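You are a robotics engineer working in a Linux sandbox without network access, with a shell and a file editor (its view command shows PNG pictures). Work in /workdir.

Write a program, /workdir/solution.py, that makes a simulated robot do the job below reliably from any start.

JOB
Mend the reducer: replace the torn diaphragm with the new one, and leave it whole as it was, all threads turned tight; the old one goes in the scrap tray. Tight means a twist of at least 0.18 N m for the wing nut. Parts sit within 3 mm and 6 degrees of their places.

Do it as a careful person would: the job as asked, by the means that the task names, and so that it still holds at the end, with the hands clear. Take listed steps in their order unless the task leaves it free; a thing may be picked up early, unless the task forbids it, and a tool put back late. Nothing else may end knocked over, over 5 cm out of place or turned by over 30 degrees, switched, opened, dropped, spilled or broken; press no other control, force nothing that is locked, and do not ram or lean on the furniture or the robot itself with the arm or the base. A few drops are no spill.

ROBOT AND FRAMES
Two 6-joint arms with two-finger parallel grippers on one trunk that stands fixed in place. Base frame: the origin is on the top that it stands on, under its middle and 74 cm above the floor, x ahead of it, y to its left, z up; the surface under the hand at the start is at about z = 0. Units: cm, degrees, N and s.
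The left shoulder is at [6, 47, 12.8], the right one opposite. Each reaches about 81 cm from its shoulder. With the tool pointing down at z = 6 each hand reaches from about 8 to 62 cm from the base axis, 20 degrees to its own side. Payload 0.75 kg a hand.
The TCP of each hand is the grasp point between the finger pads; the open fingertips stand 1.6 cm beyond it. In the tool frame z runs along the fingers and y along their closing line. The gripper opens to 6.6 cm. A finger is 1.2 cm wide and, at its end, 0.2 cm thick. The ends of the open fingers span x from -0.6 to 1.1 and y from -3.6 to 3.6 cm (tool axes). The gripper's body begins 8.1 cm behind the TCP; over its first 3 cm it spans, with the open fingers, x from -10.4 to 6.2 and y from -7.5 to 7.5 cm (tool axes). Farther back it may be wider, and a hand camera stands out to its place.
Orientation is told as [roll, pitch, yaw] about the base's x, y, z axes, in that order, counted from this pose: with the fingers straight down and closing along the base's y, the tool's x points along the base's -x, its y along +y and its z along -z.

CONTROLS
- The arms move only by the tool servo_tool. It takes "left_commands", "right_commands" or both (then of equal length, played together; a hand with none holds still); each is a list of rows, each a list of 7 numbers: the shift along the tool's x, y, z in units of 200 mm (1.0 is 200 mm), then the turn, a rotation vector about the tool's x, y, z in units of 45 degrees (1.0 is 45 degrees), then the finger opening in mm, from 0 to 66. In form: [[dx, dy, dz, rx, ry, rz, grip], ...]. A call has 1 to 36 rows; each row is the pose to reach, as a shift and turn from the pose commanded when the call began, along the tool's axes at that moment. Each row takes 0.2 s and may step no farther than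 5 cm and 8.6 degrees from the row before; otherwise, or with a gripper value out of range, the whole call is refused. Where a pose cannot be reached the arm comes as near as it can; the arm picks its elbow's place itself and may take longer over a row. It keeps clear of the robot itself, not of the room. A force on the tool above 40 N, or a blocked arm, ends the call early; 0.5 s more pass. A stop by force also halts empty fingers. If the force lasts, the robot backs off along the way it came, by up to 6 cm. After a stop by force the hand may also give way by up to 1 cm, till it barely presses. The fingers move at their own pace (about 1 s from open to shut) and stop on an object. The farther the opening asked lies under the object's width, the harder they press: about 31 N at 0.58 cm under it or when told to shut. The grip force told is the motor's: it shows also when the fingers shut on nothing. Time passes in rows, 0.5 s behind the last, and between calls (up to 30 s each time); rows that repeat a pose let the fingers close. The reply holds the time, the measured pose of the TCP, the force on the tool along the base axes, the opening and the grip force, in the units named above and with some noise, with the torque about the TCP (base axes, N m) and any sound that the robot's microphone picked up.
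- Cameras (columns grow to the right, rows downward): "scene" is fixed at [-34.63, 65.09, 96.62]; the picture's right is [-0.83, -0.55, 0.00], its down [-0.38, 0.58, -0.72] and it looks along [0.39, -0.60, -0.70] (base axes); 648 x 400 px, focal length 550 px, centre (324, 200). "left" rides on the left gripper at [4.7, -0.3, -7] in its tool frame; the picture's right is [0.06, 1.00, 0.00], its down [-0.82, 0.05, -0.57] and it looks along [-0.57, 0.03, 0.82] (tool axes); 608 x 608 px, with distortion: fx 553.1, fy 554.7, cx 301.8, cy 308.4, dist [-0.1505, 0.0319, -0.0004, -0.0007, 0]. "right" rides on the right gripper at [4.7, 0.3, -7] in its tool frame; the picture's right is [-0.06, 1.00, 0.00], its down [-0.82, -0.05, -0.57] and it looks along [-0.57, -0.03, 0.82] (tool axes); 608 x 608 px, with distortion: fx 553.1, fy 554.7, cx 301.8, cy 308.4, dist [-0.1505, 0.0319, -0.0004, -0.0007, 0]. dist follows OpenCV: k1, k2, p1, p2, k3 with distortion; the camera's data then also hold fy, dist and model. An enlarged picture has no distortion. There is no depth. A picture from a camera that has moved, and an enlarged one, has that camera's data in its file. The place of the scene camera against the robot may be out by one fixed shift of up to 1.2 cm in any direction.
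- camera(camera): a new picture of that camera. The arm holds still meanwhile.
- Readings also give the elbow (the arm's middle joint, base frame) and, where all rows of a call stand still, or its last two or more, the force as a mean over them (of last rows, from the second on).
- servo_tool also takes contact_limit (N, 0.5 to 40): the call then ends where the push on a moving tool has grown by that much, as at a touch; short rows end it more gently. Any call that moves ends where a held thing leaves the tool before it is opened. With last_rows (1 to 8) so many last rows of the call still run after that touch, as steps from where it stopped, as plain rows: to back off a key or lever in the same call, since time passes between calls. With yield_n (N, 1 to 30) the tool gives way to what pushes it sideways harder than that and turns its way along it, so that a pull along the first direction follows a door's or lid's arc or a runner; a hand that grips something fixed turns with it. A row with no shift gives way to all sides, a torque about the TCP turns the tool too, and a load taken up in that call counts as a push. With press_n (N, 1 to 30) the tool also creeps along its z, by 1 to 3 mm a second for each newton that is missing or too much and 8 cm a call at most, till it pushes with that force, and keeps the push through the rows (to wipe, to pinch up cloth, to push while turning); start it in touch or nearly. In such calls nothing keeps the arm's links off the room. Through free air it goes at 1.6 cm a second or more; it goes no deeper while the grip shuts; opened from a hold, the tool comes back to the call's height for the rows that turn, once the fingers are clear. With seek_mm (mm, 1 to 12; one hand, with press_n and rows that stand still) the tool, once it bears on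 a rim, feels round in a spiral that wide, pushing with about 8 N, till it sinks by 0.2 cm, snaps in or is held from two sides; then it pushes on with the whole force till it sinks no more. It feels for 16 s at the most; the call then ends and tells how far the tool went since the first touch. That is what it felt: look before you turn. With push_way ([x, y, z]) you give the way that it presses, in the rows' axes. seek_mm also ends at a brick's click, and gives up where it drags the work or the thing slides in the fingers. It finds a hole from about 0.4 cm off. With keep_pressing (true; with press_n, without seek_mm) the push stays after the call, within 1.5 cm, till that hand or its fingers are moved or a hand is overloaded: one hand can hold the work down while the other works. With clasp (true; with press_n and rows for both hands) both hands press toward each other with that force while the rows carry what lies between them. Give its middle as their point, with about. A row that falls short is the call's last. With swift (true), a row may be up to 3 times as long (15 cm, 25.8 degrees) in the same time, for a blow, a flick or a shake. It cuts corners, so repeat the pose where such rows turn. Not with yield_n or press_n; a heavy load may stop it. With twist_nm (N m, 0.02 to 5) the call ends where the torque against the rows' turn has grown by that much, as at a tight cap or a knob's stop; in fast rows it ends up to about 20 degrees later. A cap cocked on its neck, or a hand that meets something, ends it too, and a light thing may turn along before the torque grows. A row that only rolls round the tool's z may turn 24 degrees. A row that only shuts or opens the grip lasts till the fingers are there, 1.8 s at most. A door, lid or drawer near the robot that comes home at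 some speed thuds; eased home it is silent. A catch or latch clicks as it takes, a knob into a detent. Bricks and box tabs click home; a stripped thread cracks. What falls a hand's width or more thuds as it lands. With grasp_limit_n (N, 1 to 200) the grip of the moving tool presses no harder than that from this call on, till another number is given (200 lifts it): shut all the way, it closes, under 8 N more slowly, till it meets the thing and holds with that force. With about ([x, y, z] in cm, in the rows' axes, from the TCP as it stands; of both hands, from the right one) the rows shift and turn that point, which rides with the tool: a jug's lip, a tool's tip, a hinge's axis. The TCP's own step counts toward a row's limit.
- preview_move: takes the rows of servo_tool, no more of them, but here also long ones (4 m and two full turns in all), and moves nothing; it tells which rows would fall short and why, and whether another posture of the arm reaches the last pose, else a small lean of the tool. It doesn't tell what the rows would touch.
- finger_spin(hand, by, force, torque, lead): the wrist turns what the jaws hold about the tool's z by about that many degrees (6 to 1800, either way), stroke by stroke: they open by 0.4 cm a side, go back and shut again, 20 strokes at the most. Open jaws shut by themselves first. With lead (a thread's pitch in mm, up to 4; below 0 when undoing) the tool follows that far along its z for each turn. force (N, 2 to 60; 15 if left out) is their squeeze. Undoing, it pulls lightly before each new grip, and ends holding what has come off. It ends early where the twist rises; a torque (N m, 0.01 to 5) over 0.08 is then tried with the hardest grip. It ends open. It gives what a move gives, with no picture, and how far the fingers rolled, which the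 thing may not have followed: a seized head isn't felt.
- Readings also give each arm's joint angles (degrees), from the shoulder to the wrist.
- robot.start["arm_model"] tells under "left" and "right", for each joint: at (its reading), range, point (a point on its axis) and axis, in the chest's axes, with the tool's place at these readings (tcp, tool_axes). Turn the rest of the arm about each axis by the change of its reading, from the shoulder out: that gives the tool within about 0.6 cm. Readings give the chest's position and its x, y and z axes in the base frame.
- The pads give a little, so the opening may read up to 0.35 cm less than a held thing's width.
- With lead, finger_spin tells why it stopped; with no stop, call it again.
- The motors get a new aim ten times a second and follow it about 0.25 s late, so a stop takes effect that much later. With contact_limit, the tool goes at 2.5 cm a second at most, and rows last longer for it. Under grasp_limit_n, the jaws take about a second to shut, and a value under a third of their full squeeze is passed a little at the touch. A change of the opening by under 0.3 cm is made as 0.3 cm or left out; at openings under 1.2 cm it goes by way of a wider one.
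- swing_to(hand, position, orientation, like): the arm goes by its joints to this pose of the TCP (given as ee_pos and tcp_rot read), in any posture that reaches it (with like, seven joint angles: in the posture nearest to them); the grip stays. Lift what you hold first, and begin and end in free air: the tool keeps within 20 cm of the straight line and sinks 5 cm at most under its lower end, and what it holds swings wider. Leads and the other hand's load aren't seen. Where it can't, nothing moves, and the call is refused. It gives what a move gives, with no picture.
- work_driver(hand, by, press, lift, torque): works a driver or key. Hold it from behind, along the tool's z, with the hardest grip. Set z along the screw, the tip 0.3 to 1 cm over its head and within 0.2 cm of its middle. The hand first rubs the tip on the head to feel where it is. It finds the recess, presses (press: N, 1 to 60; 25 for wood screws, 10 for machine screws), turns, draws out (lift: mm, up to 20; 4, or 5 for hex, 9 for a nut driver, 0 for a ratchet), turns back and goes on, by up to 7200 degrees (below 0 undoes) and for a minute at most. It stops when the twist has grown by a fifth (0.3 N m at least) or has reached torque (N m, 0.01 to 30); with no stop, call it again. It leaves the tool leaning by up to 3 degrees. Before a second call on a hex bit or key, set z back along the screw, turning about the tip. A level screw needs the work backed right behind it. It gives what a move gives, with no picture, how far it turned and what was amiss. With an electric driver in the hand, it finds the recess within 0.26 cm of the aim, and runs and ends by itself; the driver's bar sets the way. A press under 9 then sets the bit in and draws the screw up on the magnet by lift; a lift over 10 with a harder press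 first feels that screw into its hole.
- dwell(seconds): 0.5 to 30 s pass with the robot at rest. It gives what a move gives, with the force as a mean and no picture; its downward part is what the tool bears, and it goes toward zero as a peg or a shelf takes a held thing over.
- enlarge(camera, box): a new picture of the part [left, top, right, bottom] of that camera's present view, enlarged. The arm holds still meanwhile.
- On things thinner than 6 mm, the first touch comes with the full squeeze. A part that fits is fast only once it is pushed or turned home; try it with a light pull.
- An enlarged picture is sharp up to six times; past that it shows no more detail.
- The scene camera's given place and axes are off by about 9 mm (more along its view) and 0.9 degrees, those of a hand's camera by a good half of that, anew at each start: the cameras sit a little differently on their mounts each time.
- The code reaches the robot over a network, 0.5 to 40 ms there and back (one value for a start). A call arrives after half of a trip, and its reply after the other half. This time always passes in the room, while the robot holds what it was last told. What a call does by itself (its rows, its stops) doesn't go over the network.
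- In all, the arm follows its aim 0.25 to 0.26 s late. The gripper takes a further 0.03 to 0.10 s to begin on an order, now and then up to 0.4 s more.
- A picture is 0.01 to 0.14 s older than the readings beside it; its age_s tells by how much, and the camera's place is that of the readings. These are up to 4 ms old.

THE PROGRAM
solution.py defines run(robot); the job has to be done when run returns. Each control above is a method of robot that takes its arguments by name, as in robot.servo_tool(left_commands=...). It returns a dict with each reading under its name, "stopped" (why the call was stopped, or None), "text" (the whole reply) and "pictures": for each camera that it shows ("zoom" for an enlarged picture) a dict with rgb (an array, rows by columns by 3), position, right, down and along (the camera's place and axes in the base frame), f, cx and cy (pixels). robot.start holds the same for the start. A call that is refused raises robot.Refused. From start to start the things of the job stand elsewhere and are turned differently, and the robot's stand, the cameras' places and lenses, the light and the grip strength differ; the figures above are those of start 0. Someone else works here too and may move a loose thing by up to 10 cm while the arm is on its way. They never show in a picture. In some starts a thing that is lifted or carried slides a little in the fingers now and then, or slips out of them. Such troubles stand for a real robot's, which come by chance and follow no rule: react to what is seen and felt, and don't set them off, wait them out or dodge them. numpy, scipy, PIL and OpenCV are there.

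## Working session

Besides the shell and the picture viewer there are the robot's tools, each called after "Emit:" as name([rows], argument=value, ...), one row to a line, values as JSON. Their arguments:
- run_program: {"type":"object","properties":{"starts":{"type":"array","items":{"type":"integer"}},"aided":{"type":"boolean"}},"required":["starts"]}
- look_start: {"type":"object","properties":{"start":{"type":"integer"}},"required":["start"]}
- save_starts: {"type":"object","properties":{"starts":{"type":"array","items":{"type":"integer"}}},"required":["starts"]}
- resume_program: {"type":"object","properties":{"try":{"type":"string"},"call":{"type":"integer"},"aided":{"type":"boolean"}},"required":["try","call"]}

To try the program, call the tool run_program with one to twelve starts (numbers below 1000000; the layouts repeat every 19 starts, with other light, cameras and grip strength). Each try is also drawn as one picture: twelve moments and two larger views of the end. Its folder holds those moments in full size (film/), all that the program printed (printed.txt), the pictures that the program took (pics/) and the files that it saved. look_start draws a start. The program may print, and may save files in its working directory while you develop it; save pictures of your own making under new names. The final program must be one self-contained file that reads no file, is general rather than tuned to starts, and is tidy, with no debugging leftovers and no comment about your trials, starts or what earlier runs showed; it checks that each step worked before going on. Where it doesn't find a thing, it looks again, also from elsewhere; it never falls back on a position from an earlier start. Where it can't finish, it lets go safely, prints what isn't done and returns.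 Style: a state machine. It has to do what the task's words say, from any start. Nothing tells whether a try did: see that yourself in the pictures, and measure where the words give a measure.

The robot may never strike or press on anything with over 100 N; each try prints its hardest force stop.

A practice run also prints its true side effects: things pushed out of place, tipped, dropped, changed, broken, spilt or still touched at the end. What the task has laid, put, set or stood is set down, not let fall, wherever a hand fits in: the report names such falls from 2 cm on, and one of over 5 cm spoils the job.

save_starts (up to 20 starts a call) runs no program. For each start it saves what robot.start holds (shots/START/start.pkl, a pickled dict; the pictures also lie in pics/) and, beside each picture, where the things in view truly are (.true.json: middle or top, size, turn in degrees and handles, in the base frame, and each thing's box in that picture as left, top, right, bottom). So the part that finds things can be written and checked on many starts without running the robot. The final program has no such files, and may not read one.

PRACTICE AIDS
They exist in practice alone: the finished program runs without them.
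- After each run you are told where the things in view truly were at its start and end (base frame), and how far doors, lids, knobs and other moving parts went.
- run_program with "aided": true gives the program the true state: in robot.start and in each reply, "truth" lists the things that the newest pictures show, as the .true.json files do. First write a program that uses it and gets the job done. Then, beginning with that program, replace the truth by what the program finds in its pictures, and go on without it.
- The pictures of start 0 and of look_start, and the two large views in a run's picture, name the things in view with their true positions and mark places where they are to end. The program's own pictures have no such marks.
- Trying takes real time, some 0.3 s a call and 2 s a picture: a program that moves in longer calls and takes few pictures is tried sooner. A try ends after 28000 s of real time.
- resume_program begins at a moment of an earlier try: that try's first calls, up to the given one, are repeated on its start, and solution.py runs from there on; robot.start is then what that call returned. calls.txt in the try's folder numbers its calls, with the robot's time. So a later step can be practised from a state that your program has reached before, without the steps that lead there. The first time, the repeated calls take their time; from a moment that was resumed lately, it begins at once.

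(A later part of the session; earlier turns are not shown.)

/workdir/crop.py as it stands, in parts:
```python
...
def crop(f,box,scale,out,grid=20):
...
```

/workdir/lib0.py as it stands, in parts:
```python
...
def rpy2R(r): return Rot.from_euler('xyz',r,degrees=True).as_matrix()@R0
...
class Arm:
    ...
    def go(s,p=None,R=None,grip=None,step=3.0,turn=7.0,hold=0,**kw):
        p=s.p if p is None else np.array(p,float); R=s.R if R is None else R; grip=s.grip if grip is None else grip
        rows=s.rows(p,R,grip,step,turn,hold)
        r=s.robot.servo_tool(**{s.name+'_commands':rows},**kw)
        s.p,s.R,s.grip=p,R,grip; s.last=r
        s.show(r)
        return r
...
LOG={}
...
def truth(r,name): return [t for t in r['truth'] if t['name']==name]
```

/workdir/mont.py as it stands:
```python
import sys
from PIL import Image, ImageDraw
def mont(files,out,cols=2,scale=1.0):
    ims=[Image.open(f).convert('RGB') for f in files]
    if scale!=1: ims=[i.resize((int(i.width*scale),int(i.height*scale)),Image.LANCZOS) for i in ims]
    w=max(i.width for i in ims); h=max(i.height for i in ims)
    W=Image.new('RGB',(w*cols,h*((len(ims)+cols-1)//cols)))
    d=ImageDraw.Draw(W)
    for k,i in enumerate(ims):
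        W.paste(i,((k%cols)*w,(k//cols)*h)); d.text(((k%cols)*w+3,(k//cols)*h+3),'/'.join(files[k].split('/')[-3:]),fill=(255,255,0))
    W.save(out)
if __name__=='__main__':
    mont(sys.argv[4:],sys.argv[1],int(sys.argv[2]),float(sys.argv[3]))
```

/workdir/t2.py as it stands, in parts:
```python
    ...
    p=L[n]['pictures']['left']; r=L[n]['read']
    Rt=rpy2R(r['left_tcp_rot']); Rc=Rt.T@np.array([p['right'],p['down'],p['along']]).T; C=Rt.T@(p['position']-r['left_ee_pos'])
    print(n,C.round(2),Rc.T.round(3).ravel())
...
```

```bash
cd /workdir; mkdir -p src; cat > src/geom.py <<'EOF'
import numpy as np
import cv2
from scipy.spatial import ConvexHull
from scipy.spatial.transform import Rotation

# ---------------------------------------------------------------- poses (4 x 4, cm and degrees)


def pose(place=(0, 0, 0), axes=None):
    out = np.eye(4)
    out[:3, 3] = place
    if axes is not None:
        out[:3, :3] = axes
    return out


def turn(vector):
    return Rotation.from_rotvec(np.asarray(vector, float), degrees=True).as_matrix()


def flat(x, y, z=0.0, yaw=0.0):
    return pose((x, y, z), turn((0, 0, yaw)))


def inv(p):
    return pose(-p[:3, :3].T @ p[:3, 3], p[:3, :3].T)


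def apply(p, points):
    return np.asarray(points, float) @ p[:3, :3].T + p[:3, 3]


def step_pose(step):
    return pose(step[:3], turn(step[3:]))


def pose_step(p):
    return np.r_[p[:3, 3], Rotation.from_matrix(p[:3, :3]).as_rotvec(degrees=True)]


def yaw_of(p):
    return np.degrees(np.arctan2(p[1, 0] - p[0, 1], p[0, 0] + p[1, 1]))


def tilt_of(p):
    return np.degrees(np.arccos(np.clip(p[2, 2], -1, 1)))


def wrap(angle, period=360.0):
    return (angle + period / 2) % period - period / 2


def norm(v):
    return float(np.linalg.norm(v))


# ---------------------------------------------------------------- shapes made of convex solids


def lathe(profile, centre=(0, 0), sides=48, phase=0.0):
    """Corners of a solid turned about z; the profile lists (radius, height)."""
    a = np.radians(phase + np.arange(sides) * 360 / sides)
    return np.vstack([np.c_[centre[0] + r * np.cos(a), centre[1] + r * np.sin(a), np.full(sides, z)]
                      for r, z in profile])


def prism(outline, low, high):
    return np.array([(x, y, z) for z in (low, high) for x, y in outline], float)


def slab(half_x, half_y, low, high):
    return prism([(-half_x, -half_y), (half_x, -half_y), (half_x, half_y), (-half_x, half_y)], low, high)


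def paired(corners):
    """A solid and its twin half a turn round."""
    return [corners, corners * (-1, -1, 1)]


class Shape:
    """Convex solids; those in `drawn` give edges to look for, and all of them hide what lies behind."""

    def __init__(self, drawn, plain=(), crease=35.0):
        self.planes, self.spheres, edges, first = [], [], [], 0
        for k, corners in enumerate(list(drawn) + list(plain)):
            hull = ConvexHull(corners)
            self.planes.append(np.unique(hull.equations.round(5), axis=0))
            middle = (corners.max(0) + corners.min(0)) / 2
            self.spheres.append((middle, np.linalg.norm(corners - middle, axis=1).max()))
            if k < len(drawn):
                for face, others in enumerate(hull.neighbors):
                    for away, other in enumerate(others):
                        n1, n2 = hull.equations[face, :3], hull.equations[other, :3]
                        if other > face and n1 @ n2 < 0.99999:
                            edges.append(np.r_[np.delete(hull.simplices[face], away) + first, n1, n2])
                first += len(corners)
        if edges:
            edges = np.array(edges)
            self.corners = np.vstack(drawn)
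            self.ends = edges[:, :2].astype(int)
            self.n1, self.n2 = edges[:, 2:5], edges[:, 5:]
            self.sharp = (self.n1 * self.n2).sum(1) < np.cos(np.radians(crease))

    def hides(self, eye, points):
        """Which of the points are hidden from the eye (both in the shape's frame)."""
        rays = points - eye
        length = np.linalg.norm(rays, axis=1)
        hidden = np.zeros(len(points), bool)
        for planes, (middle, radius) in zip(self.planes, self.spheres):
            along = rays @ (middle - eye) / length
            near = np.flatnonzero(~hidden & (norm(middle - eye) ** 2 - along ** 2 < radius ** 2))
            if len(near):
                height = planes[:, :3] @ eye + planes[:, 3] + 0.004
                slope = rays[near] @ planes[:, :3].T
                t = -height / np.where(np.abs(slope) < 1e-9, 1e-9, slope)
                enter = np.where(slope < 0, t, 0).max(1)
                leave = np.where(slope >= 0, t, np.inf).min(1)
                hidden[near] = (enter < leave) & (enter < 1 + 0.01 / length[near])
        return hidden

    def outline(self, eye, spacing):
        """Points on the edges that show from the eye, about `spacing` radians apart, and their directions."""
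        a, b = self.corners[self.ends[:, 0]], self.corners[self.ends[:, 1]]
        front1, front2 = ((eye - a) * self.n1).sum(1) > 0, ((eye - a) * self.n2).sum(1) > 0
        shown = np.flatnonzero((front1 != front2) | (self.sharp & front1))
        a, b = a[shown], b[shown]
        span = np.linalg.norm(np.cross(a - eye, b - eye), axis=1) / ((a - eye) * (b - eye)).sum(1).clip(1e-3)
        total = np.r_[0, np.cumsum(span.clip(1e-6, 2))]
        marks = np.arange(spacing / 2, total[-1], spacing)
        k = np.searchsorted(total, marks) - 1
        part = (marks - total[k]) / (total[k + 1] - total[k])
        points = a[k] + part[:, None] * (b[k] - a[k])
        seen = ~self.hides(eye, points)
        self.last = (shown[k][seen], part[seen])
        return points[seen], ((b - a) / np.linalg.norm(b - a, axis=1)[:, None])[k][seen]


# ---------------------------------------------------------------- pictures


class View:
    """One picture with its lens. All poses handed to it are in the camera's frame."""

    def __init__(self, picture):
        self.rgb = np.ascontiguousarray(picture["rgb"])
        self.focal = np.array([picture["f"], picture.get("fy", picture["f"])], float)
        self.centre = np.array([picture["cx"], picture["cy"]], float) - 0.5
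        self.dist = np.array(picture.get("dist", np.zeros(5)), float)
        self.size = np.array(self.rgb.shape[1::-1])
        self.told = pose(picture["position"], Rotation.from_matrix(
            np.array([picture["right"], picture["down"], picture["along"]], float).T).as_matrix())
        tone = 100 * np.sqrt(cv2.GaussianBlur(self.rgb.astype(np.float32), (0, 0), 0.8) / 255 + 0.02)
        r, g, b = cv2.split(tone)
        self.tone = cv2.merge([(r + g + b) / 3, 0.9 * (r - b), 1.3 * (g - (r + b) / 2)])

    def project(self, points):
        x, y = (points[:, :2] / points[:, 2:].clip(0.5)).T.clip(-1.3, 1.3)
        k1, k2, p1, p2, k3 = self.dist
        rr = x * x + y * y
        gain = 1 + rr * (k1 + rr * (k2 + rr * k3))
        return np.c_[x * gain + 2 * p1 * x * y + p2 * (rr + 2 * x * x),
                     y * gain + p1 * (rr + 2 * y * y) + 2 * p2 * x * y] * self.focal + self.centre

    def rays(self, pixels):
        lens = np.array([[self.focal[0], 0, self.centre[0]], [0, self.focal[1], self.centre[1]], [0, 0, 1]])
        plane = cv2.undistortPoints(np.asarray(pixels, float).reshape(-1, 1, 2), lens, self.dist)[:, 0]
        return np.c_[plane, np.ones(len(plane))]

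    def inside(self, pixels, margin=3):
        return ((pixels > margin) & (pixels < self.size - 1 - margin)).all(1)

    def edges(self, shape, at, blockers=(), gap=4.0):
        """Visible edge points of a shape: in its own frame, in the picture, and their normals there."""
        points, ways = shape.outline(inv(at)[:3, 3], gap / self.focal[0])
        seen = apply(at, points)
        pixels = self.project(seen)
        keep = self.inside(pixels)
        for other, other_at in blockers:
            back = inv(other_at)
            keep[keep] = ~other.hides(back[:3, 3], apply(back, seen[keep]))
        ahead = self.project(seen + 0.01 * ways @ at[:3, :3].T) - pixels
        normals = ahead[:, ::-1] * (1, -1) / np.linalg.norm(ahead, axis=1).clip(1e-9)[:, None]
        shape.last = (shape.last[0][keep], shape.last[1][keep])
        return points[keep], pixels[keep], normals[keep]

    def nearest_edges(self, pixels, normals, reach):
        """Offset along each normal of the likeliest edge within reach, and its strength from 0 to 1."""
        span = int(np.ceil(reach)) + 2
        steps = np.arange(-span, span + 1, dtype=float)
        line = pixels[:, None] + steps[None, :, None] * normals[:, None]
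        side = (normals[:, ::-1] * (1, -1))[:, None]
        profile = sum(cv2.remap(self.tone, (line + s * side).astype(np.float32), None, cv2.INTER_LINEAR,
                                borderMode=cv2.BORDER_REPLICATE) for s in (-1.5, 0, 1.5)) / 3
        slope = np.linalg.norm(profile[:, 2:] - profile[:, :-2], axis=2) / 2
        left, mid, right = slope[:, :-2], slope[:, 1:-1], slope[:, 2:]
        strength = np.where((mid > left) & (mid >= right), mid ** 2 / (mid ** 2 + 1.5 ** 2), 0)
        best = (strength * np.exp(-0.5 * (steps[2:-2] / (0.7 * reach)) ** 2)).argmax(1)
        rows = np.arange(len(pixels))
        left, mid, right = left[rows, best], mid[rows, best], right[rows, best]
        fine = 0.5 * (right - left) / (2 * mid - left - right).clip(1e-6)
        return steps[2:-2][best] + fine.clip(-0.5, 0.5), strength[rows, best]

    def fit(self, shape, at, sigma, blockers=(), reach=8.0):
        """Settles a shape's edges on the picture's, keeping within about sigma (own frame) of the start."""
        start, prior = at, np.diag(1 / np.square(np.asarray(sigma, float)))
        found = Fit(at)
        for near in np.r_[np.geomspace(reach, 2.0, 6), 2.0]:
            points, pixels, normals = self.edges(shape, at, blockers)
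            if len(points) < 12:
                return Fit(at)
            offset, strength = self.nearest_edges(pixels, normals, near)
            goal = pixels + offset[:, None] * normals
            slopes = np.stack([((self.project(apply(at @ step_pose(s), points)) - pixels) * normals).sum(1)
                               for s in 0.01 * np.eye(6)], axis=1) / 0.01
            for _ in range(3):
                miss = ((goal - self.project(apply(at, points))) * normals).sum(1)
                weight = 0.25 * strength ** 2 / (1 + (miss / (0.4 * near)) ** 2) ** 2
                info = slopes.T @ (slopes * weight[:, None])
                at = at @ step_pose(np.linalg.solve(
                    info + prior, slopes.T @ (weight * miss) - prior @ pose_step(inv(start) @ at)))
            found = Fit(at, float(np.mean(strength * np.exp(-0.5 * (miss / 1.0) ** 2))), len(points), info)
        return found

    def response(self, shrink):
        """For each of twelve edge directions, how much each pixel looks like such an edge."""
        small = cv2.resize(self.tone, None, fx=1 / shrink, fy=1 / shrink, interpolation=cv2.INTER_AREA)
        gx, gy = cv2.Sobel(small, cv2.CV_32F, 1, 0) / 8, cv2.Sobel(small, cv2.CV_32F, 0, 1) / 8
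        xx, xy, yy = (gx * gx).sum(2), (gx * gy).sum(2), (gy * gy).sum(2)
        maps = []
        for a in np.arange(12) * np.pi / 12:
            power = xx * np.cos(a) ** 2 + 2 * xy * np.cos(a) * np.sin(a) + yy * np.sin(a) ** 2
            like = (power / (xx + yy + 1e-6)) ** 4 * (xx + yy) / (xx + yy + 2.0 ** 2)
            like = cv2.GaussianBlur(cv2.dilate(like.astype(np.float32), np.ones((2, 2))), (0, 0), 0.8)
            maps.append(like - 0.7 * cv2.blur(like, (9, 9)))
        return maps

    def search(self, shape, guesses, window, sigma, blockers=(), shrink=3, tries=4):
        """Slides each guess over the picture by up to `window` pixels, then fits the best few."""
        span = int(window / shrink)
        maps = [cv2.copyMakeBorder(m, span, span + 1, span, span + 1, cv2.BORDER_CONSTANT, value=0)
                for m in self.response(shrink)]
        ranked = []
        for at in guesses:
            points, pixels, normals = self.edges(shape, at, blockers)
            if len(points) < 12:
                continue
            pick = np.linspace(0, len(points) - 1, min(len(points), 220)).astype(int)
            bins = np.round(np.arctan2(normals[pick, 1], normals[pick, 0]) / np.pi * 12).astype(int) % 12
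            cells = np.round((pixels[pick] + 0.5) / shrink - 0.5).astype(int)
            votes = sum(maps[b][v:v + 2 * span + 1, u:u + 2 * span + 1] for b, (u, v) in zip(bins, cells))
            middle = apply(at, points).mean(0)
            for _ in range(2):
                v, u = np.unravel_index(votes.argmax(), votes.shape)
                ray = self.rays(self.project(middle[None]) + shrink * np.array([u - span, v - span]))[0]
                ranked.append((votes[v, u] / len(pick), pose(ray * middle[2] - middle) @ at))
                votes[max(v - 4, 0):v + 5, max(u - 4, 0):u + 5] = -np.inf
        ranked.sort(key=lambda item: -item[0])
        fits = [self.fit(shape, at, sigma, blockers, 3.0 * shrink) for _, at in ranked[:tries]]
        return max(fits, key=lambda f: f.score, default=Fit(guesses[0]))


class Fit:
    """A shape's pose in a picture, the share of its edges that were found, their number, and its certainty."""

    def __init__(self, at, score=0.0, count=0, info=None):
        self.at, self.score, self.count = at, score, count
        self.info = np.zeros((6, 6)) if info is None else info
EOF
cat > dev.py <<'EOF'
import sys; sys.path.insert(0,'/workdir/src')
from geom import *
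import pickle, json
from PIL import Image, ImageDraw
from scipy.optimize import least_squares
def draw(view,items,scale=2,box=None,gap=3):
    box=box or (0,0,*view.size)
    im=Image.fromarray(view.rgb).crop(box); im=im.resize((int(im.width*scale),int(im.height*scale)),Image.BICUBIC); d=ImageDraw.Draw(im)
    cols=[(0,255,0),(255,0,255),(0,255,255),(255,255,0),(255,0,0),(0,0,255)]
    for k,(sh,at) in enumerate(items):
        if not hasattr(sh,'corners'): continue
        _,px,_=view.edges(sh,at,[it for j,it in enumerate(items) if j!=k],gap)
        for u,v in (px-box[:2]+.5)*scale: d.rectangle([u-.5,v-.5,u+.5,v+.5],fill=cols[k%6])
    return im
def sheet(ims,out,cols=2):
    w=max(i.width for i in ims); h=max(i.height for i in ims)
    W=Image.new('RGB',(w*cols,h*((len(ims)+cols-1)//cols)))
    for k,i in enumerate(ims): W.paste(i,((k%cols)*w,(k//cols)*h))
    W.save(out)
def loadpic(f):
    p=json.load(open(f+'.json')); p['rgb']=np.asarray(Image.open(f+'.png').convert('RGB')); return p
def bundle(make,P,free,data,iters=4,verbose=True,reach=(5,3,2,2)):
    """make(P)->(drawn,plain); data: list of [view,at,blockers]"""
    for it in range(iters):
        sh=Shape(*make(P)); cor=[]
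        for v,at,bl in data:
            pts,px,n=v.edges(sh,at,bl); e,t=sh.last
            off,s=v.nearest_edges(px,n,reach[min(it,len(reach)-1)])
            cor.append((sh.ends[e],t,px+off[:,None]*n,n,s))
        x0=np.r_[[P[k] for k in free],np.zeros(6*len(data))]
        def res(x):
            Q=dict(P); Q.update(zip(free,x)); C=np.vstack(make(Q)[0]); out=[(x[:len(free)]-x0[:len(free)])*2, x[len(free):]*0.05]
            for k,((v,at,bl),(e,t,g,n,s)) in enumerate(zip(data,cor)):
                p=C[e[:,0]]*(1-t[:,None])+C[e[:,1]]*t[:,None]
                out.append(s*((v.project(apply(at@step_pose(x[len(free)+6*k:][:6]),p))-g)*n).sum(1))
            return np.concatenate(out)
        s=least_squares(res,x0,loss='cauchy',f_scale=0.7,max_nfev=12)
        P.update(zip(free,s.x))
        for k,d in enumerate(data): d[1]=d[1]@step_pose(s.x[len(free)+6*k:][:6])
        if verbose: print(it,'median',np.median(np.abs(s.fun)).round(3),{k:round(float(P[k]),3) for k in free})
    return P
EOF
cat > t3.py <<'EOF'
from dev import *
P=dict(px=4.9,py=8.4,pz=0.4,R=5.2,zc=5.6,zf=4.2,kr=1.6,kz=9.2,kc=0.18,lx=1.65,ly=4.9,lr=0.9,sz=7.0,sr=0.3,bx=3.65,by=7.1,br=0.65,bz=0.8,sy=-1.9,sh=2.4,sR=1.25,sx=7.5,iy=2.1,ih=2.4,ir=0.45,ix=7.2,hr=0.7,hz=6.4,S=6.6,la=20,fin=5.0)
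def alongx(c,y,z): return np.c_[-c[:,2],c[:,0]+y,c[:,1]+z]
def make(P):
    g=type('o',(),P)
    a=np.radians(np.linspace(g.la,180-g.la,9))
    lug=[(-g.lx,g.ly),(g.lx,g.ly)]+list(zip(g.lr*np.cos(a),g.S+g.lr*np.sin(a)))
    drawn=[slab(g.px,g.py,0,g.pz),lathe([(g.R,g.zf),(g.R,g.zc),(4.0,6.5),(1.6,7.3)],sides=64),lathe([(g.kr,7),(g.kr,g.kz-g.kc),(g.kr-g.kc,g.kz)]),*paired(prism(lug,g.zf,g.zc)),
      *paired(lathe([(g.sr,5),(g.sr,g.sz)],(0,g.S),16)),*paired(lathe([(g.hr,5.6),(g.hr,g.hz)],(0,g.S),24)),
      alongx(lathe([(g.sR,4),(g.sR,g.sx)],sides=24),g.sy,g.sh),alongx(lathe([(g.ir,6),(g.ir,g.ix)],sides=16),g.iy,g.ih),
      *[lathe([(g.br,0.4),(g.br,g.bz)],(a*g.bx,b*g.by),6) for a in (-1,1) for b in (-1,1)]]
    return drawn,[lathe([(g.fin,0.4),(g.fin,4.2)],sides=24)]
def fingers(gap):
    return Shape([],[np.array([(x,s*(gap/2+y),z) for x,y,z in [(.6,0,1.9),(-.5,0,1.9),(.6,.2,1.9),(-.5,.2,1.9),(-1.1,0,-5),(1.3,0,-5),(-1.1,3.3,-5),(1.3,3.3,-5)]]) for s in (-1,1)])
MOUNT=pose((4.78,-0.45+0.37,-7.06),Rotation.from_matrix(np.array([[0.06,0.998,-0.002],[-0.816,0.048,-0.576],[-0.575,0.036,0.818]]).T).as_matrix())
if __name__=='__main__':
    L=pickle.load(open('runs/004_start12/log.pkl','rb'))
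    sh=Shape(*make(P)); data=[]
    import time
    for n in ['v0','v1','v2','v3','v4','v5','v6','v7','v9','v10','v11']:
        v=View(L[n]['pictures']['left']); bl=[(fingers(6.6),inv(MOUNT))]
        t=time.time()
        f=v.search(sh,[inv(v.told)@flat(14.5,14,dz,y) for y in range(-12,13,3) for dz in (-1,0,1)],120,[2,2,2,5,5,8],bl)
        print(n,round(f.score,2),f.count,pose_step(v.told@f.at).round(2),round(time.time()-t,2))
        data.append([v,f.at,bl])
    sheet([draw(v,[(sh,at)]+bl,1) for v,at,bl in data[:6]],'tmp/m.png',3)
    pickle.dump([d[1] for d in data],open('tmp/at.pkl','wb'))
EOF
python3 t3.py
```

```text
v0 0.54 746 [17.67 14.88  0.04  3.21 -2.57 -7.18] 0.19
v1 0.54 724 [17.34 15.14 -0.25  3.43 -3.31 -7.7 ] 0.2
v2 0.61 486 [17.19 15.86 -0.24  4.24 -3.34 -8.27] 0.18
v3 0.62 415 [16.64 14.9  -0.33  2.89 -2.84 -7.97] 0.18
v4 0.51 458 [16.39 15.51 -0.31  3.15 -2.21 -8.09] 0.18
v5 0.56 849 [15.28 14.91 -0.68  3.76 -2.51 -8.66] 0.21
v6 0.62 461 [15.76 15.07 -0.59  4.02 -2.23 -8.64] 0.21
v7 0.6 403 [15.69 15.59 -0.55  4.6  -2.61 -8.57] 0.2
v9 0.54 404 [16.74 15.75 -0.42  3.42 -4.15 -8.53] 0.19
v10 0.49 627 [15.73 15.17 -1.18  4.11 -4.32 -8.09] 0.2
v11 0.62 503 [15.46 14.9  -0.63  3.97 -2.25 -9.05] 0.21
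```

View /workdir/tmp/m.png

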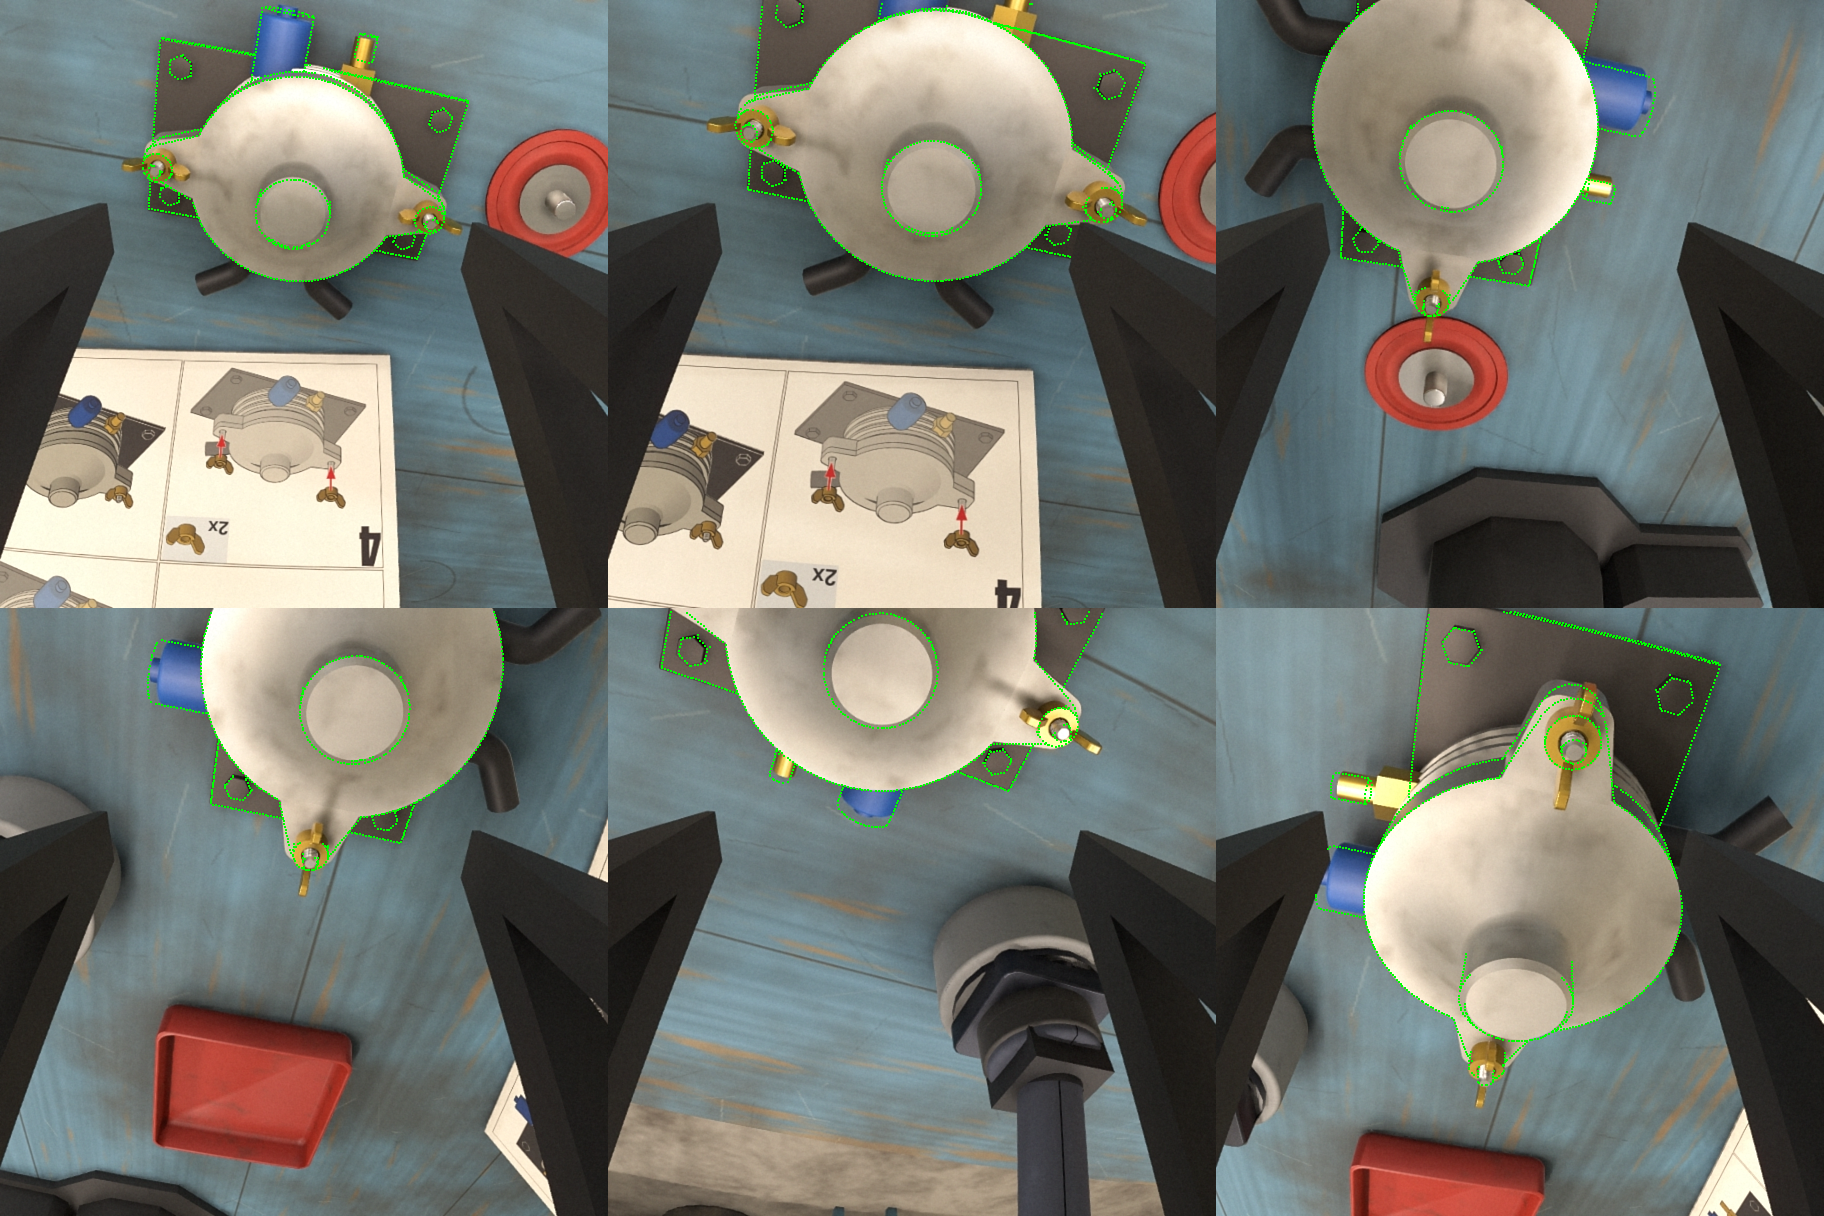

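```bash
cd /workdir; cat lib0.py > solution.py; cat >> solution.py <<'EOF'
def run(robot):
    L=Arm(robot,'left'); Rr=Arm(robot,'right')
    c=np.array(truth(robot.start,'reducer cover')[0]['centre'])
    L.go([c[0],c[1]+16,28],rpy2R([0,0,0]))
    k=0
    for dp,rpy in [((1,7,12),(0,0,0)),((1,7,12),(0,0,45)),((1,7,12),(0,0,90)),((1,7,12),(0,0,-50)),((1,7,12),(0,0,-90)),((1,7,12),(0,0,-170)),((2,7,11),(0,-25,0)),((1,9,11),(-30,0,0)),((1,9,11),(-30,0,-60))]:
        L.go([c[0]+dp[0],c[1]+dp[1],dp[2]],rpy2R(rpy),hold=2)
        keep(f'v{k}',robot.camera(camera='left')); LOG[f'v{k}']['read']=L.last
        keep(f'z{k}',robot.enlarge(camera='left',box=[170,90,450,370])); k+=1
    L.go([c[0],c[1]+16,14],rpy2R([0,0,0]))
    for dp,rpy in [((0,16,12),(0,0,0)),((0,16,8),(0,0,0)),((0,16,8),(0,0,-90)),((0,16,6),(-25,0,0)),((0,16,6),(0,-25,0))]:
        L.go([c[0]+dp[0],c[1]+dp[1],dp[2]],rpy2R(rpy),hold=2)
        keep(f'd{k}',robot.camera(camera='left')); LOG[f'd{k}']['read']=L.last; k+=1
    keep('end',{})
EOF
```

```text
(no output)
```

Emit:
run_program(starts=[12], aided=true)

```text
start 12: the program ran to its end; ended at 49 s after 39 calls; force stops 0; side effects: none; picture: runs/005_start12/film.png
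truly, at the start (base frame, cm): new diaphragm middle [13.7, 29.5, 1.1], turned 57.0 degrees; reducer cover middle [14.5, 14.0, 7.1], turned -90.0 degrees; wing nut middle [14.5, 20.6, 6.5], turned -90.0 degrees; wing nut middle [14.5, 7.4, 6.5], turned -90.0 degrees; scrap top [14.5, -17.0, 0.4], turned -90.0 degrees; scrap tray middle [14.5, -17.0, 1.4], turned -90.0 degrees; leaflet middle [40.1, 3.9, 13.3], turned -79.0 degrees
truly, at the end (base frame, cm): new diaphragm middle [13.7, 29.5, 1.1], turned 57.0 degrees; reducer cover middle [14.5, 14.0, 7.1], turned -90.0 degrees; wing nut middle [14.5, 20.6, 6.5], turned -90.0 degrees; wing nut middle [14.5, 7.4, 6.5], turned -90.0 degrees; scrap top [14.5, -17.0, 0.4], turned -90.0 degrees; leaflet middle [40.1, 3.9, 13.3], turned -79.0 degrees; scrap tray middle [14.5, -17.0, 1.4], turned -90.0 degrees
[0.18, 0.1, 0.01] gap 6.6 0.1 q [70.0, -11.4, 0.0, 123.6, -0.6, 67.5, 160.1] None []
left t 14.8 cmd [15.5 21.  12. ] [  0.   0. -50.] got [15.61, 21.01, 11.95] [0.5, -0.1, -49.7] F [-1.3, 2.4, -0.6] T [-0.12, -0.01, 0.02] gap 6.6 0.2 q [70.1, -11.2, 0.0, 123.7, -0.6, 67.7, 20.6] None []
left t 17.3 cmd [15.5 21.  12. ] [  0.   0. -90.] got [15.58, 21.01, 11.93] [0.4, 0.2, -89.7] F [0.2, -1.4, 0.5] T [0.14, -0.02, -0.03] gap 6.6 0.1 q [70.1, -11.2, 0.0, 123.7, -0.5, 67.7, -19.5] None []
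left t 21.0 cmd [15.5 21.  12. ] [   0.    0. -170.] got [15.6, 21.05, 11.91] [-0.3, 0.3, -169.8] F [-0.4, -1.2, 1.2] T [0.11, -0.06, -0.04] gap 6.6 0.0 q [70.0, -11.2, 0.0, 123.7, -0.5, 67.6, -99.7] None []
left t 27.4 cmd [16.5 21.  11. ] [  0. -25.   0.] got [16.63, 21.27, 10.89] [0.4, -25.3, -0.3] F [0.8, 6.9, -2.5] T [-0.14, -0.01, -0.13] gap 6.6 0.1 q [85.4, -11.9, 0.0, 130.7, -28.7, 62.6, 98.9] None []
left t 29.9 cmd [15.5 23.  11. ] [-30.   0.   0.] got [15.49, 22.92, 10.75] [-29.2, 0.1, -0.1] F [3.1, -6.0, 2.4] T [0.16, 0.07, -0.05] gap 6.6 0.0 q [56.3, -29.3, 0.0, 146.4, 24.8, 40.7, 40.4] None []
left t 33.1 cmd [15.5 23.  11. ] [-30.   0. -60.] got [15.48, 23.26, 10.79] [-29.6, 0.1, -60.0] F [-5.6, 3.4, -1.0] T [-0.01, -0.1, 0.04] gap 6.6 0.3 q [46.2, -10.8, 0.0, 131.3, 30.6, 70.3, -27.1] None []
left t 36.0 cmd [14.5 30.  14. ] [0. 0. 0.] got [14.55, 30.22, 13.48] [1.0, 0.3, -0.1] F [1.1, -0.2, -6.1] T [-0.16, 0.0, -0.04] gap 6.6 0.0 q [63.2, -29.5, 0.0, 135.8, -0.2, 74.8, 63.1] None []
left t 37.1 cmd [14.5 30.  12. ] [0. 0. 0.] got [14.69, 29.96, 12.29] [-0.4, -0.6, -0.1] F [0.9, -0.8, 5.0] T [0.13, 0.11, 0.0] gap 6.6 0.0 q [63.3, -29.4, 0.0, 138.0, -0.3, 70.7, 63.3] None []
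left t 38.6 cmd [14.5 30.   8. ] [0. 0. 0.] got [14.67, 29.89, 8.27] [-0.4, -0.6, 0.0] F [0.4, -1.0, 4.4] T [0.16, 0.17, 0.03] gap 6.6 0.0 q [63.4, -25.3, 0.0, 143.6, -0.3, 61.1, 63.4] None []
left t 42.4 cmd [14.5 30.   8. ] [  0.   0. -90.] got [14.65, 29.96, 8.09] [0.4, -0.1, -89.8] F [-1.6, 0.9, 2.0] T [0.08, 0.02, 0.02] gap 6.6 0.1 q [63.4, -24.9, 0.0, 143.7, -0.4, 61.0, -26.2] None []
left t 46.3 cmd [14.5 30.   6. ] [-25.   0.   0.] got [14.58, 29.96, 5.98] [-24.7, -0.2, -0.7] F [4.0, -5.9, 1.2] T [0.14, 0.11, -0.15] gap 6.6 0.0 q [45.2, -36.0, 0.0, 159.3, 26.4, 41.9, 27.0] None []
left t 48.6 cmd [14.5 30.   6. ] [  0. -25.   0.] got [14.69, 30.37, 5.86] [0.5, -25.1, 0.0] F [2.1, 6.1, -1.4] T [-0.14, 0.12, -0.05] gap 6.6 0.1 q [89.3, -23.8, 0.0, 152.3, -30.8, 55.8, 107.9] None []
```

```bash
cd /workdir; R=runs/005_start12; python3 mont.py tmp/m.png 3 0.8 $R/z{0,1,2,3,4,5,6,7,8}_zoom.png
```

```text
(no output)
```

View /workdir/tmp/m.png

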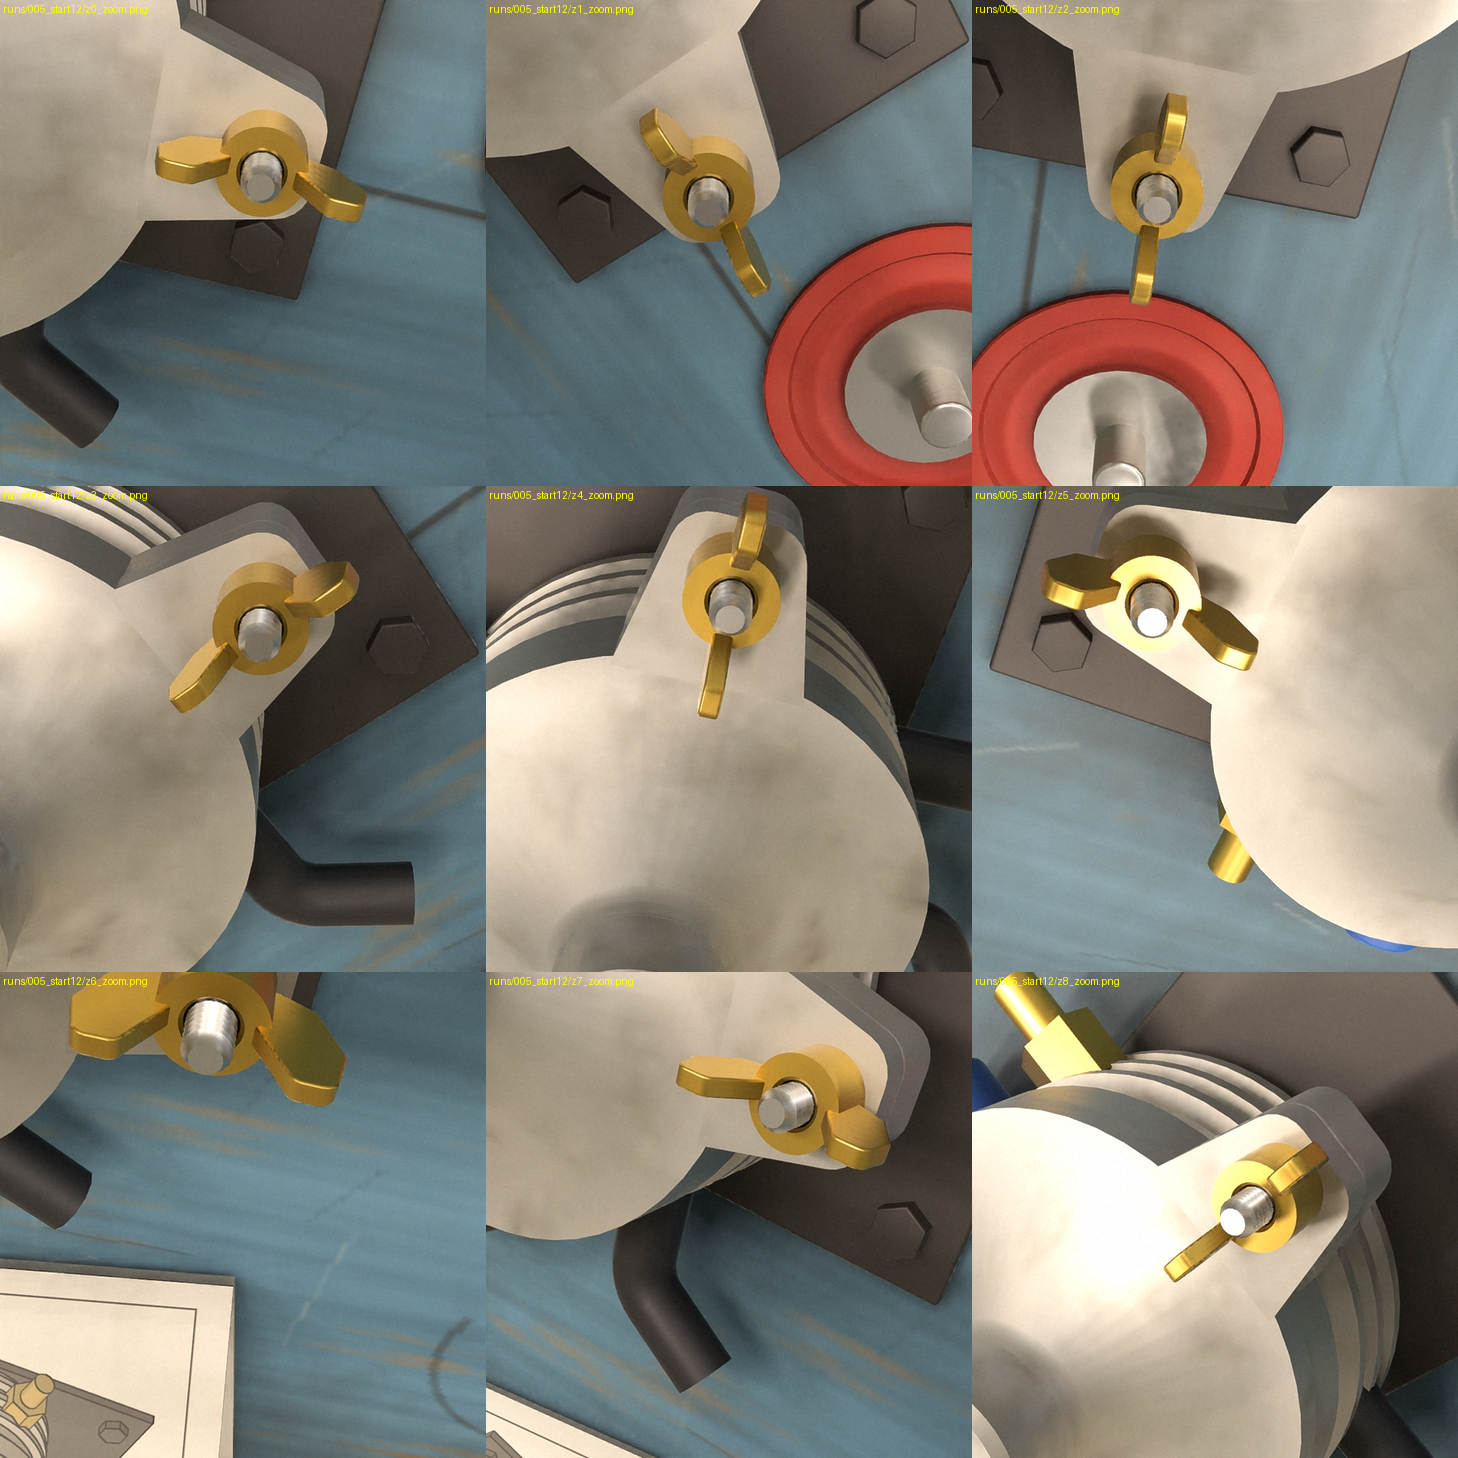

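```bash
cd /workdir; cat > t4.py <<'EOF'
from dev import *
from t3 import fingers, MOUNT, alongx
P=dict(px=4.9,py=8.4,pz=0.4,R=5.2,zc=5.6,zf=4.2,kr=1.6,kz=9.2,kc=0.18,lx=1.65,ly=4.9,lr=0.55,lcx=0.45,le=7.5,sz=7.0,sr=0.3,sc=0.1,bx=3.65,by=7.1,br=0.6,bz=0.8,sy=-1.9,sh=2.4,sR=1.2,sx=7.1,iy=2.1,ih=2.4,ir=0.42,ix=7.2,hr=0.7,hz=6.4,S=6.6,fin=5.0,
 wt=0.14,w0y=0.45,w0z=5.8,w1y=1.1,w1z=5.9,w2y=1.6,w2z=6.6,w3y=1.55,w3z=7.2,w4y=1.15,w4z=7.3,w5y=0.5,w5z=6.5,hx=5.9,hR=0.8)
def make(P):
    g=type('o',(),P)
    a=np.radians(np.linspace(14,90,6)); c=list(zip(g.lcx+g.lr*np.cos(a),g.le-g.lr+g.lr*np.sin(a)))
    lug=[(-g.lx,g.ly),(g.lx,g.ly)]+c+[(-x,y) for x,y in c]
    W=np.array([(x,P[f'w{i}y'],P[f'w{i}z']) for i in range(6) for x in (-g.wt,g.wt)])
    wings=[w+(0,s*g.S,0) for w in paired(W) for s in (-1,1)]
    drawn=[slab(g.px,g.py,0,g.pz),lathe([(g.R,g.zf),(g.R,g.zc),(4.0,6.5),(1.6,7.3)],sides=64),lathe([(g.kr,7),(g.kr,g.kz-g.kc),(g.kr-g.kc,g.kz)]),*paired(prism(lug,g.zf,g.zc)),
      *paired(lathe([(g.sr,5),(g.sr,g.sz-g.sc),(g.sr-g.sc,g.sz)],(0,g.S),16)),*paired(lathe([(g.hr,5.6),(g.hr,g.hz)],(0,g.S),24)),*wings,
      alongx(lathe([(g.sR,4),(g.sR,g.sx)],sides=24),g.sy,g.sh),alongx(lathe([(g.ir,g.hx-.3),(g.ir,g.ix)],sides=16),g.iy,g.ih),alongx(lathe([(g.hR,4),(g.hR,g.hx)],sides=6),g.iy,g.ih),
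      *[lathe([(g.br,0.4),(g.br,g.bz)],(a*g.bx,b*g.by),6,30) for a in (-1,1) for b in (-1,1)]]
    return drawn,[lathe([(g.fin,0.4),(g.fin,4.2)],sides=24)]
if __name__=='__main__':
    sh=Shape(*make(P)); data=[]; bl=[(fingers(6.6),inv(MOUNT))]
    L=pickle.load(open('runs/004_start12/log.pkl','rb'))
    for n in ['v0','v1','v2','v3','v5','v10']:
        v=View(L[n]['pictures']['left'])
        f=v.search(sh,[inv(v.told)@flat(14.5,14,dz,y) for y in range(-12,13,3) for dz in (-1,0,1)],120,[2,2,2,5,5,8],bl)
        data.append([v,f.at,bl])
    L=pickle.load(open('runs/005_start12/log.pkl','rb'))
    for k in range(9):
        v=View(L[f'v{k}']['pictures']['left'])
        f=v.search(sh,[inv(v.told)@flat(14.5,14,dz,y) for y in range(-12,13,3) for dz in (-1,0,1)],120,[2,2,2,5,5,8],bl)
        z=View(L[f'z{k}']['pictures']['zoom']); g=z.fit(sh,f.at,[.2,.2,.2,1,1,1],bl,12)
        print(k,round(f.score,2),round(g.score,2),pose_step(v.told@f.at).round(2),pose_step(z.told@g.at).round(2))
        data.append([z,g.at,bl]); 
        if k in (0,4,7,8): data.append([v,f.at,bl])
    v=View(loadpic('runs/002_start12/pics/002_zoom')); f=v.search(sh,[inv(v.told)@flat(14.5,14)],90,[2,2,2,2,2,3]); data.append([v,f.at,[]])
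    free=[k for k in P if k not in ('S','zc','fin')]
    bundle(make,P,free,data,5,reach=(10,6,4,3,2))
    sh=Shape(*make(P))
    pickle.dump((P,[d[1] for d in data]),open('tmp/at.pkl','wb'))
    sheet([draw(v,[(sh,at)]+bl,1) for v,at,bl in [data[i] for i in (0,6,14,15,17,19)]],'tmp/m.png',3)
EOF
time python3 t4.py
```

```text
0 0.68 0.56 [15.8  15.27 -0.88  4.35 -3.14 -8.71] [15.8  15.28 -0.89  4.39 -3.14 -8.81]
1 0.65 0.57 [15.81 15.59 -0.78  4.52 -3.03 -8.81] [15.79 15.56 -0.7   4.41 -3.01 -8.76]
2 0.63 0.6 [15.61 15.82 -0.7   4.77 -2.77 -8.68] [15.57 15.84 -0.74  4.74 -2.48 -8.61]
3 0.6 0.49 [15.44 15.04 -0.77  4.16 -2.85 -8.67] [15.44 15.06 -0.8   4.36 -2.85 -8.76]
4 0.61 0.53 [15.14 15.07 -0.76  3.84 -2.49 -8.73] [15.15 15.16 -0.79  4.65 -2.66 -8.86]
5 0.6 0.52 [14.85 15.61 -0.87  4.11 -1.78 -8.62] [14.86 15.62 -0.87  4.31 -1.83 -8.61]
6 0.38 0.34 [15.8  14.69  0.06  3.03 -0.93 -8.55] [ 1.584e+01  1.471e+01  1.000e-02  3.290e+00 -1.280e+00 -8.800e+00]
7 0.32 0.23 [14.38 15.04 -0.98  1.8  -1.7  -8.34] [14.43 15.06 -1.02  2.61 -2.36 -8.64]
8 0.59 0.39 [13.64 14.71 -0.73  1.2  -1.92 -9.23] [13.69 14.74 -0.67  1.39 -2.21 -9.14]
0 median 0.278 {'px': 4.979, 'py': 8.476, 'pz': 0.354, 'R': 5.205, 'zf': 4.0, 'kr': 1.597, 'kz': 9.191, 'kc': 0.193, 'lx': 1.595, 'ly': 4.857, 'lr': 0.62, 'lcx': 0.429, 'le': 7.508, 'sz': 7.013, 'sr': 0.306, 'sc': 0.056, 'bx': 3.704, 'by': 7.187, 'br': 0.616, 'bz': 0.73, 'sy': -2.002, 'sh': 1.906, 'sR': 1.327, 'sx': 7.219, 'iy': 2.059, 'ih': 2.35, 'ir': 0.356, 'ix': 6.589, 'hr': 0.704, 'hz': 6.492, 'wt': 0.141, 'w0y': 0.64, 'w0z': 5.714, 'w1y': 1.166, 'w1z': 5.959, 'w2y': 1.584, 'w2z': 6.696, 'w3y': 1.513, 'w3z': 7.182, 'w4y': 1.105, 'w4z': 7.362, 'w5y': 0.501, 'w5z': 6.503, 'hx': 5.842, 'hR': 0.783}
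1 median 0.23 {'px': 4.985, 'py': 8.473, 'pz': 0.351, 'R': 5.204, 'zf': 3.995, 'kr': 1.597, 'kz': 9.183, 'kc': 0.193, 'lx': 1.503, 'ly': 5.203, 'lr': 0.622, 'lcx': 0.425, 'le': 7.511, 'sz': 6.993, 'sr': 0.306, 'sc': 0.04, 'bx': 3.708, 'by': 7.187, 'br': 0.614, 'bz': 0.722, 'sy': -1.999, 'sh': 1.884, 'sR': 1.333, 'sx': 7.228, 'iy': 2.085, 'ih': 2.446, 'ir': 0.311, 'ix': 6.582, 'hr': 0.704, 'hz': 6.491, 'wt': 0.141, 'w0y': 0.618, 'w0z': 5.74, 'w1y': 1.182, 'w1z': 5.988, 'w2y': 1.581, 'w2z': 6.687, 'w3y': 1.514, 'w3z': 7.183, 'w4y': 1.084, 'w4z': 7.335, 'w5y': 0.502, 'w5z': 6.492, 'hx': 5.693, 'hR': 0.743}
2 median 0.184 {'px': 4.986, 'py': 8.473, 'pz': 0.355, 'R': 5.205, 'zf': 3.993, 'kr': 1.599, 'kz': 9.195, 'kc': 0.2, 'lx': 1.5, 'ly': 5.212, 'lr': 0.621, 'lcx': 0.425, 'le': 7.511, 'sz': 6.975, 'sr': 0.306, 'sc': 0.024, 'bx': 3.711, 'by': 7.189, 'br': 0.615, 'bz': 0.725, 'sy': -1.997, 'sh': 1.888, 'sR': 1.335, 'sx': 7.227, 'iy': 2.085, 'ih': 2.438, 'ir': 0.264, 'ix': 6.599, 'hr': 0.704, 'hz': 6.49, 'wt': 0.142, 'w0y': 0.642, 'w0z': 5.753, 'w1y': 1.183, 'w1z': 5.991, 'w2y': 1.581, 'w2z': 6.69, 'w3y': 1.511, 'w3z': 7.187, 'w4y': 1.066, 'w4z': 7.317, 'w5y': 0.896, 'w5z': 7.045, 'hx': 5.683, 'hR': 0.738}
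3 median 0.168 {'px': 4.987, 'py': 8.474, 'pz': 0.357, 'R': 5.205, 'zf': 3.995, 'kr': 1.601, 'kz': 9.199, 'kc': 0.202, 'lx': 1.5, 'ly': 5.212, 'lr': 0.617, 'lcx': 0.429, 'le': 7.509, 'sz': 6.955, 'sr': 0.306, 'sc': 0.007, 'bx': 3.712, 'by': 7.192, 'br': 0.614, 'bz': 0.726, 'sy': -1.997, 'sh': 1.887, 'sR': 1.336, 'sx': 7.231, 'iy': 2.1, 'ih': 2.453, 'ir': 0.255, 'ix': 6.579, 'hr': 0.704, 'hz': 6.489, 'wt': 0.144, 'w0y': 0.613, 'w0z': 5.745, 'w1y': 1.185, 'w1z': 5.997, 'w2y': 1.583, 'w2z': 6.697, 'w3y': 1.507, 'w3z': 7.197, 'w4y': 1.05, 'w4z': 7.296, 'w5y': 0.884, 'w5z': 7.032, 'hx': 5.679, 'hR': 0.733}
4 median 0.149 {'px': 4.986, 'py': 8.474, 'pz': 0.361, 'R': 5.206, 'zf': 3.995, 'kr': 1.602, 'kz': 9.201, 'kc': 0.204, 'lx': 1.499, 'ly': 5.213, 'lr': 0.616, 'lcx': 0.429, 'le': 7.509, 'sz': 6.956, 'sr': 0.305, 'sc': 0.006, 'bx': 3.709, 'by': 7.191, 'br': 0.612, 'bz': 0.73, 'sy': -1.996, 'sh': 1.888, 'sR': 1.337, 'sx': 7.227, 'iy': 2.1, 'ih': 2.452, 'ir': 0.251, 'ix': 6.606, 'hr': 0.704, 'hz': 6.49, 'wt': 0.144, 'w0y': 0.584, 'w0z': 5.731, 'w1y': 1.186, 'w1z': 6.002, 'w2y': 1.581, 'w2z': 6.693, 'w3y': 1.506, 'w3z': 7.198, 'w4y': 1.04, 'w4z': 7.281, 'w5y': 0.874, 'w5z': 7.014, 'hx': 5.68, 'hR': 0.734}
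real	0m36.267s
user	0m52.893s
sys	0m0.563s
```

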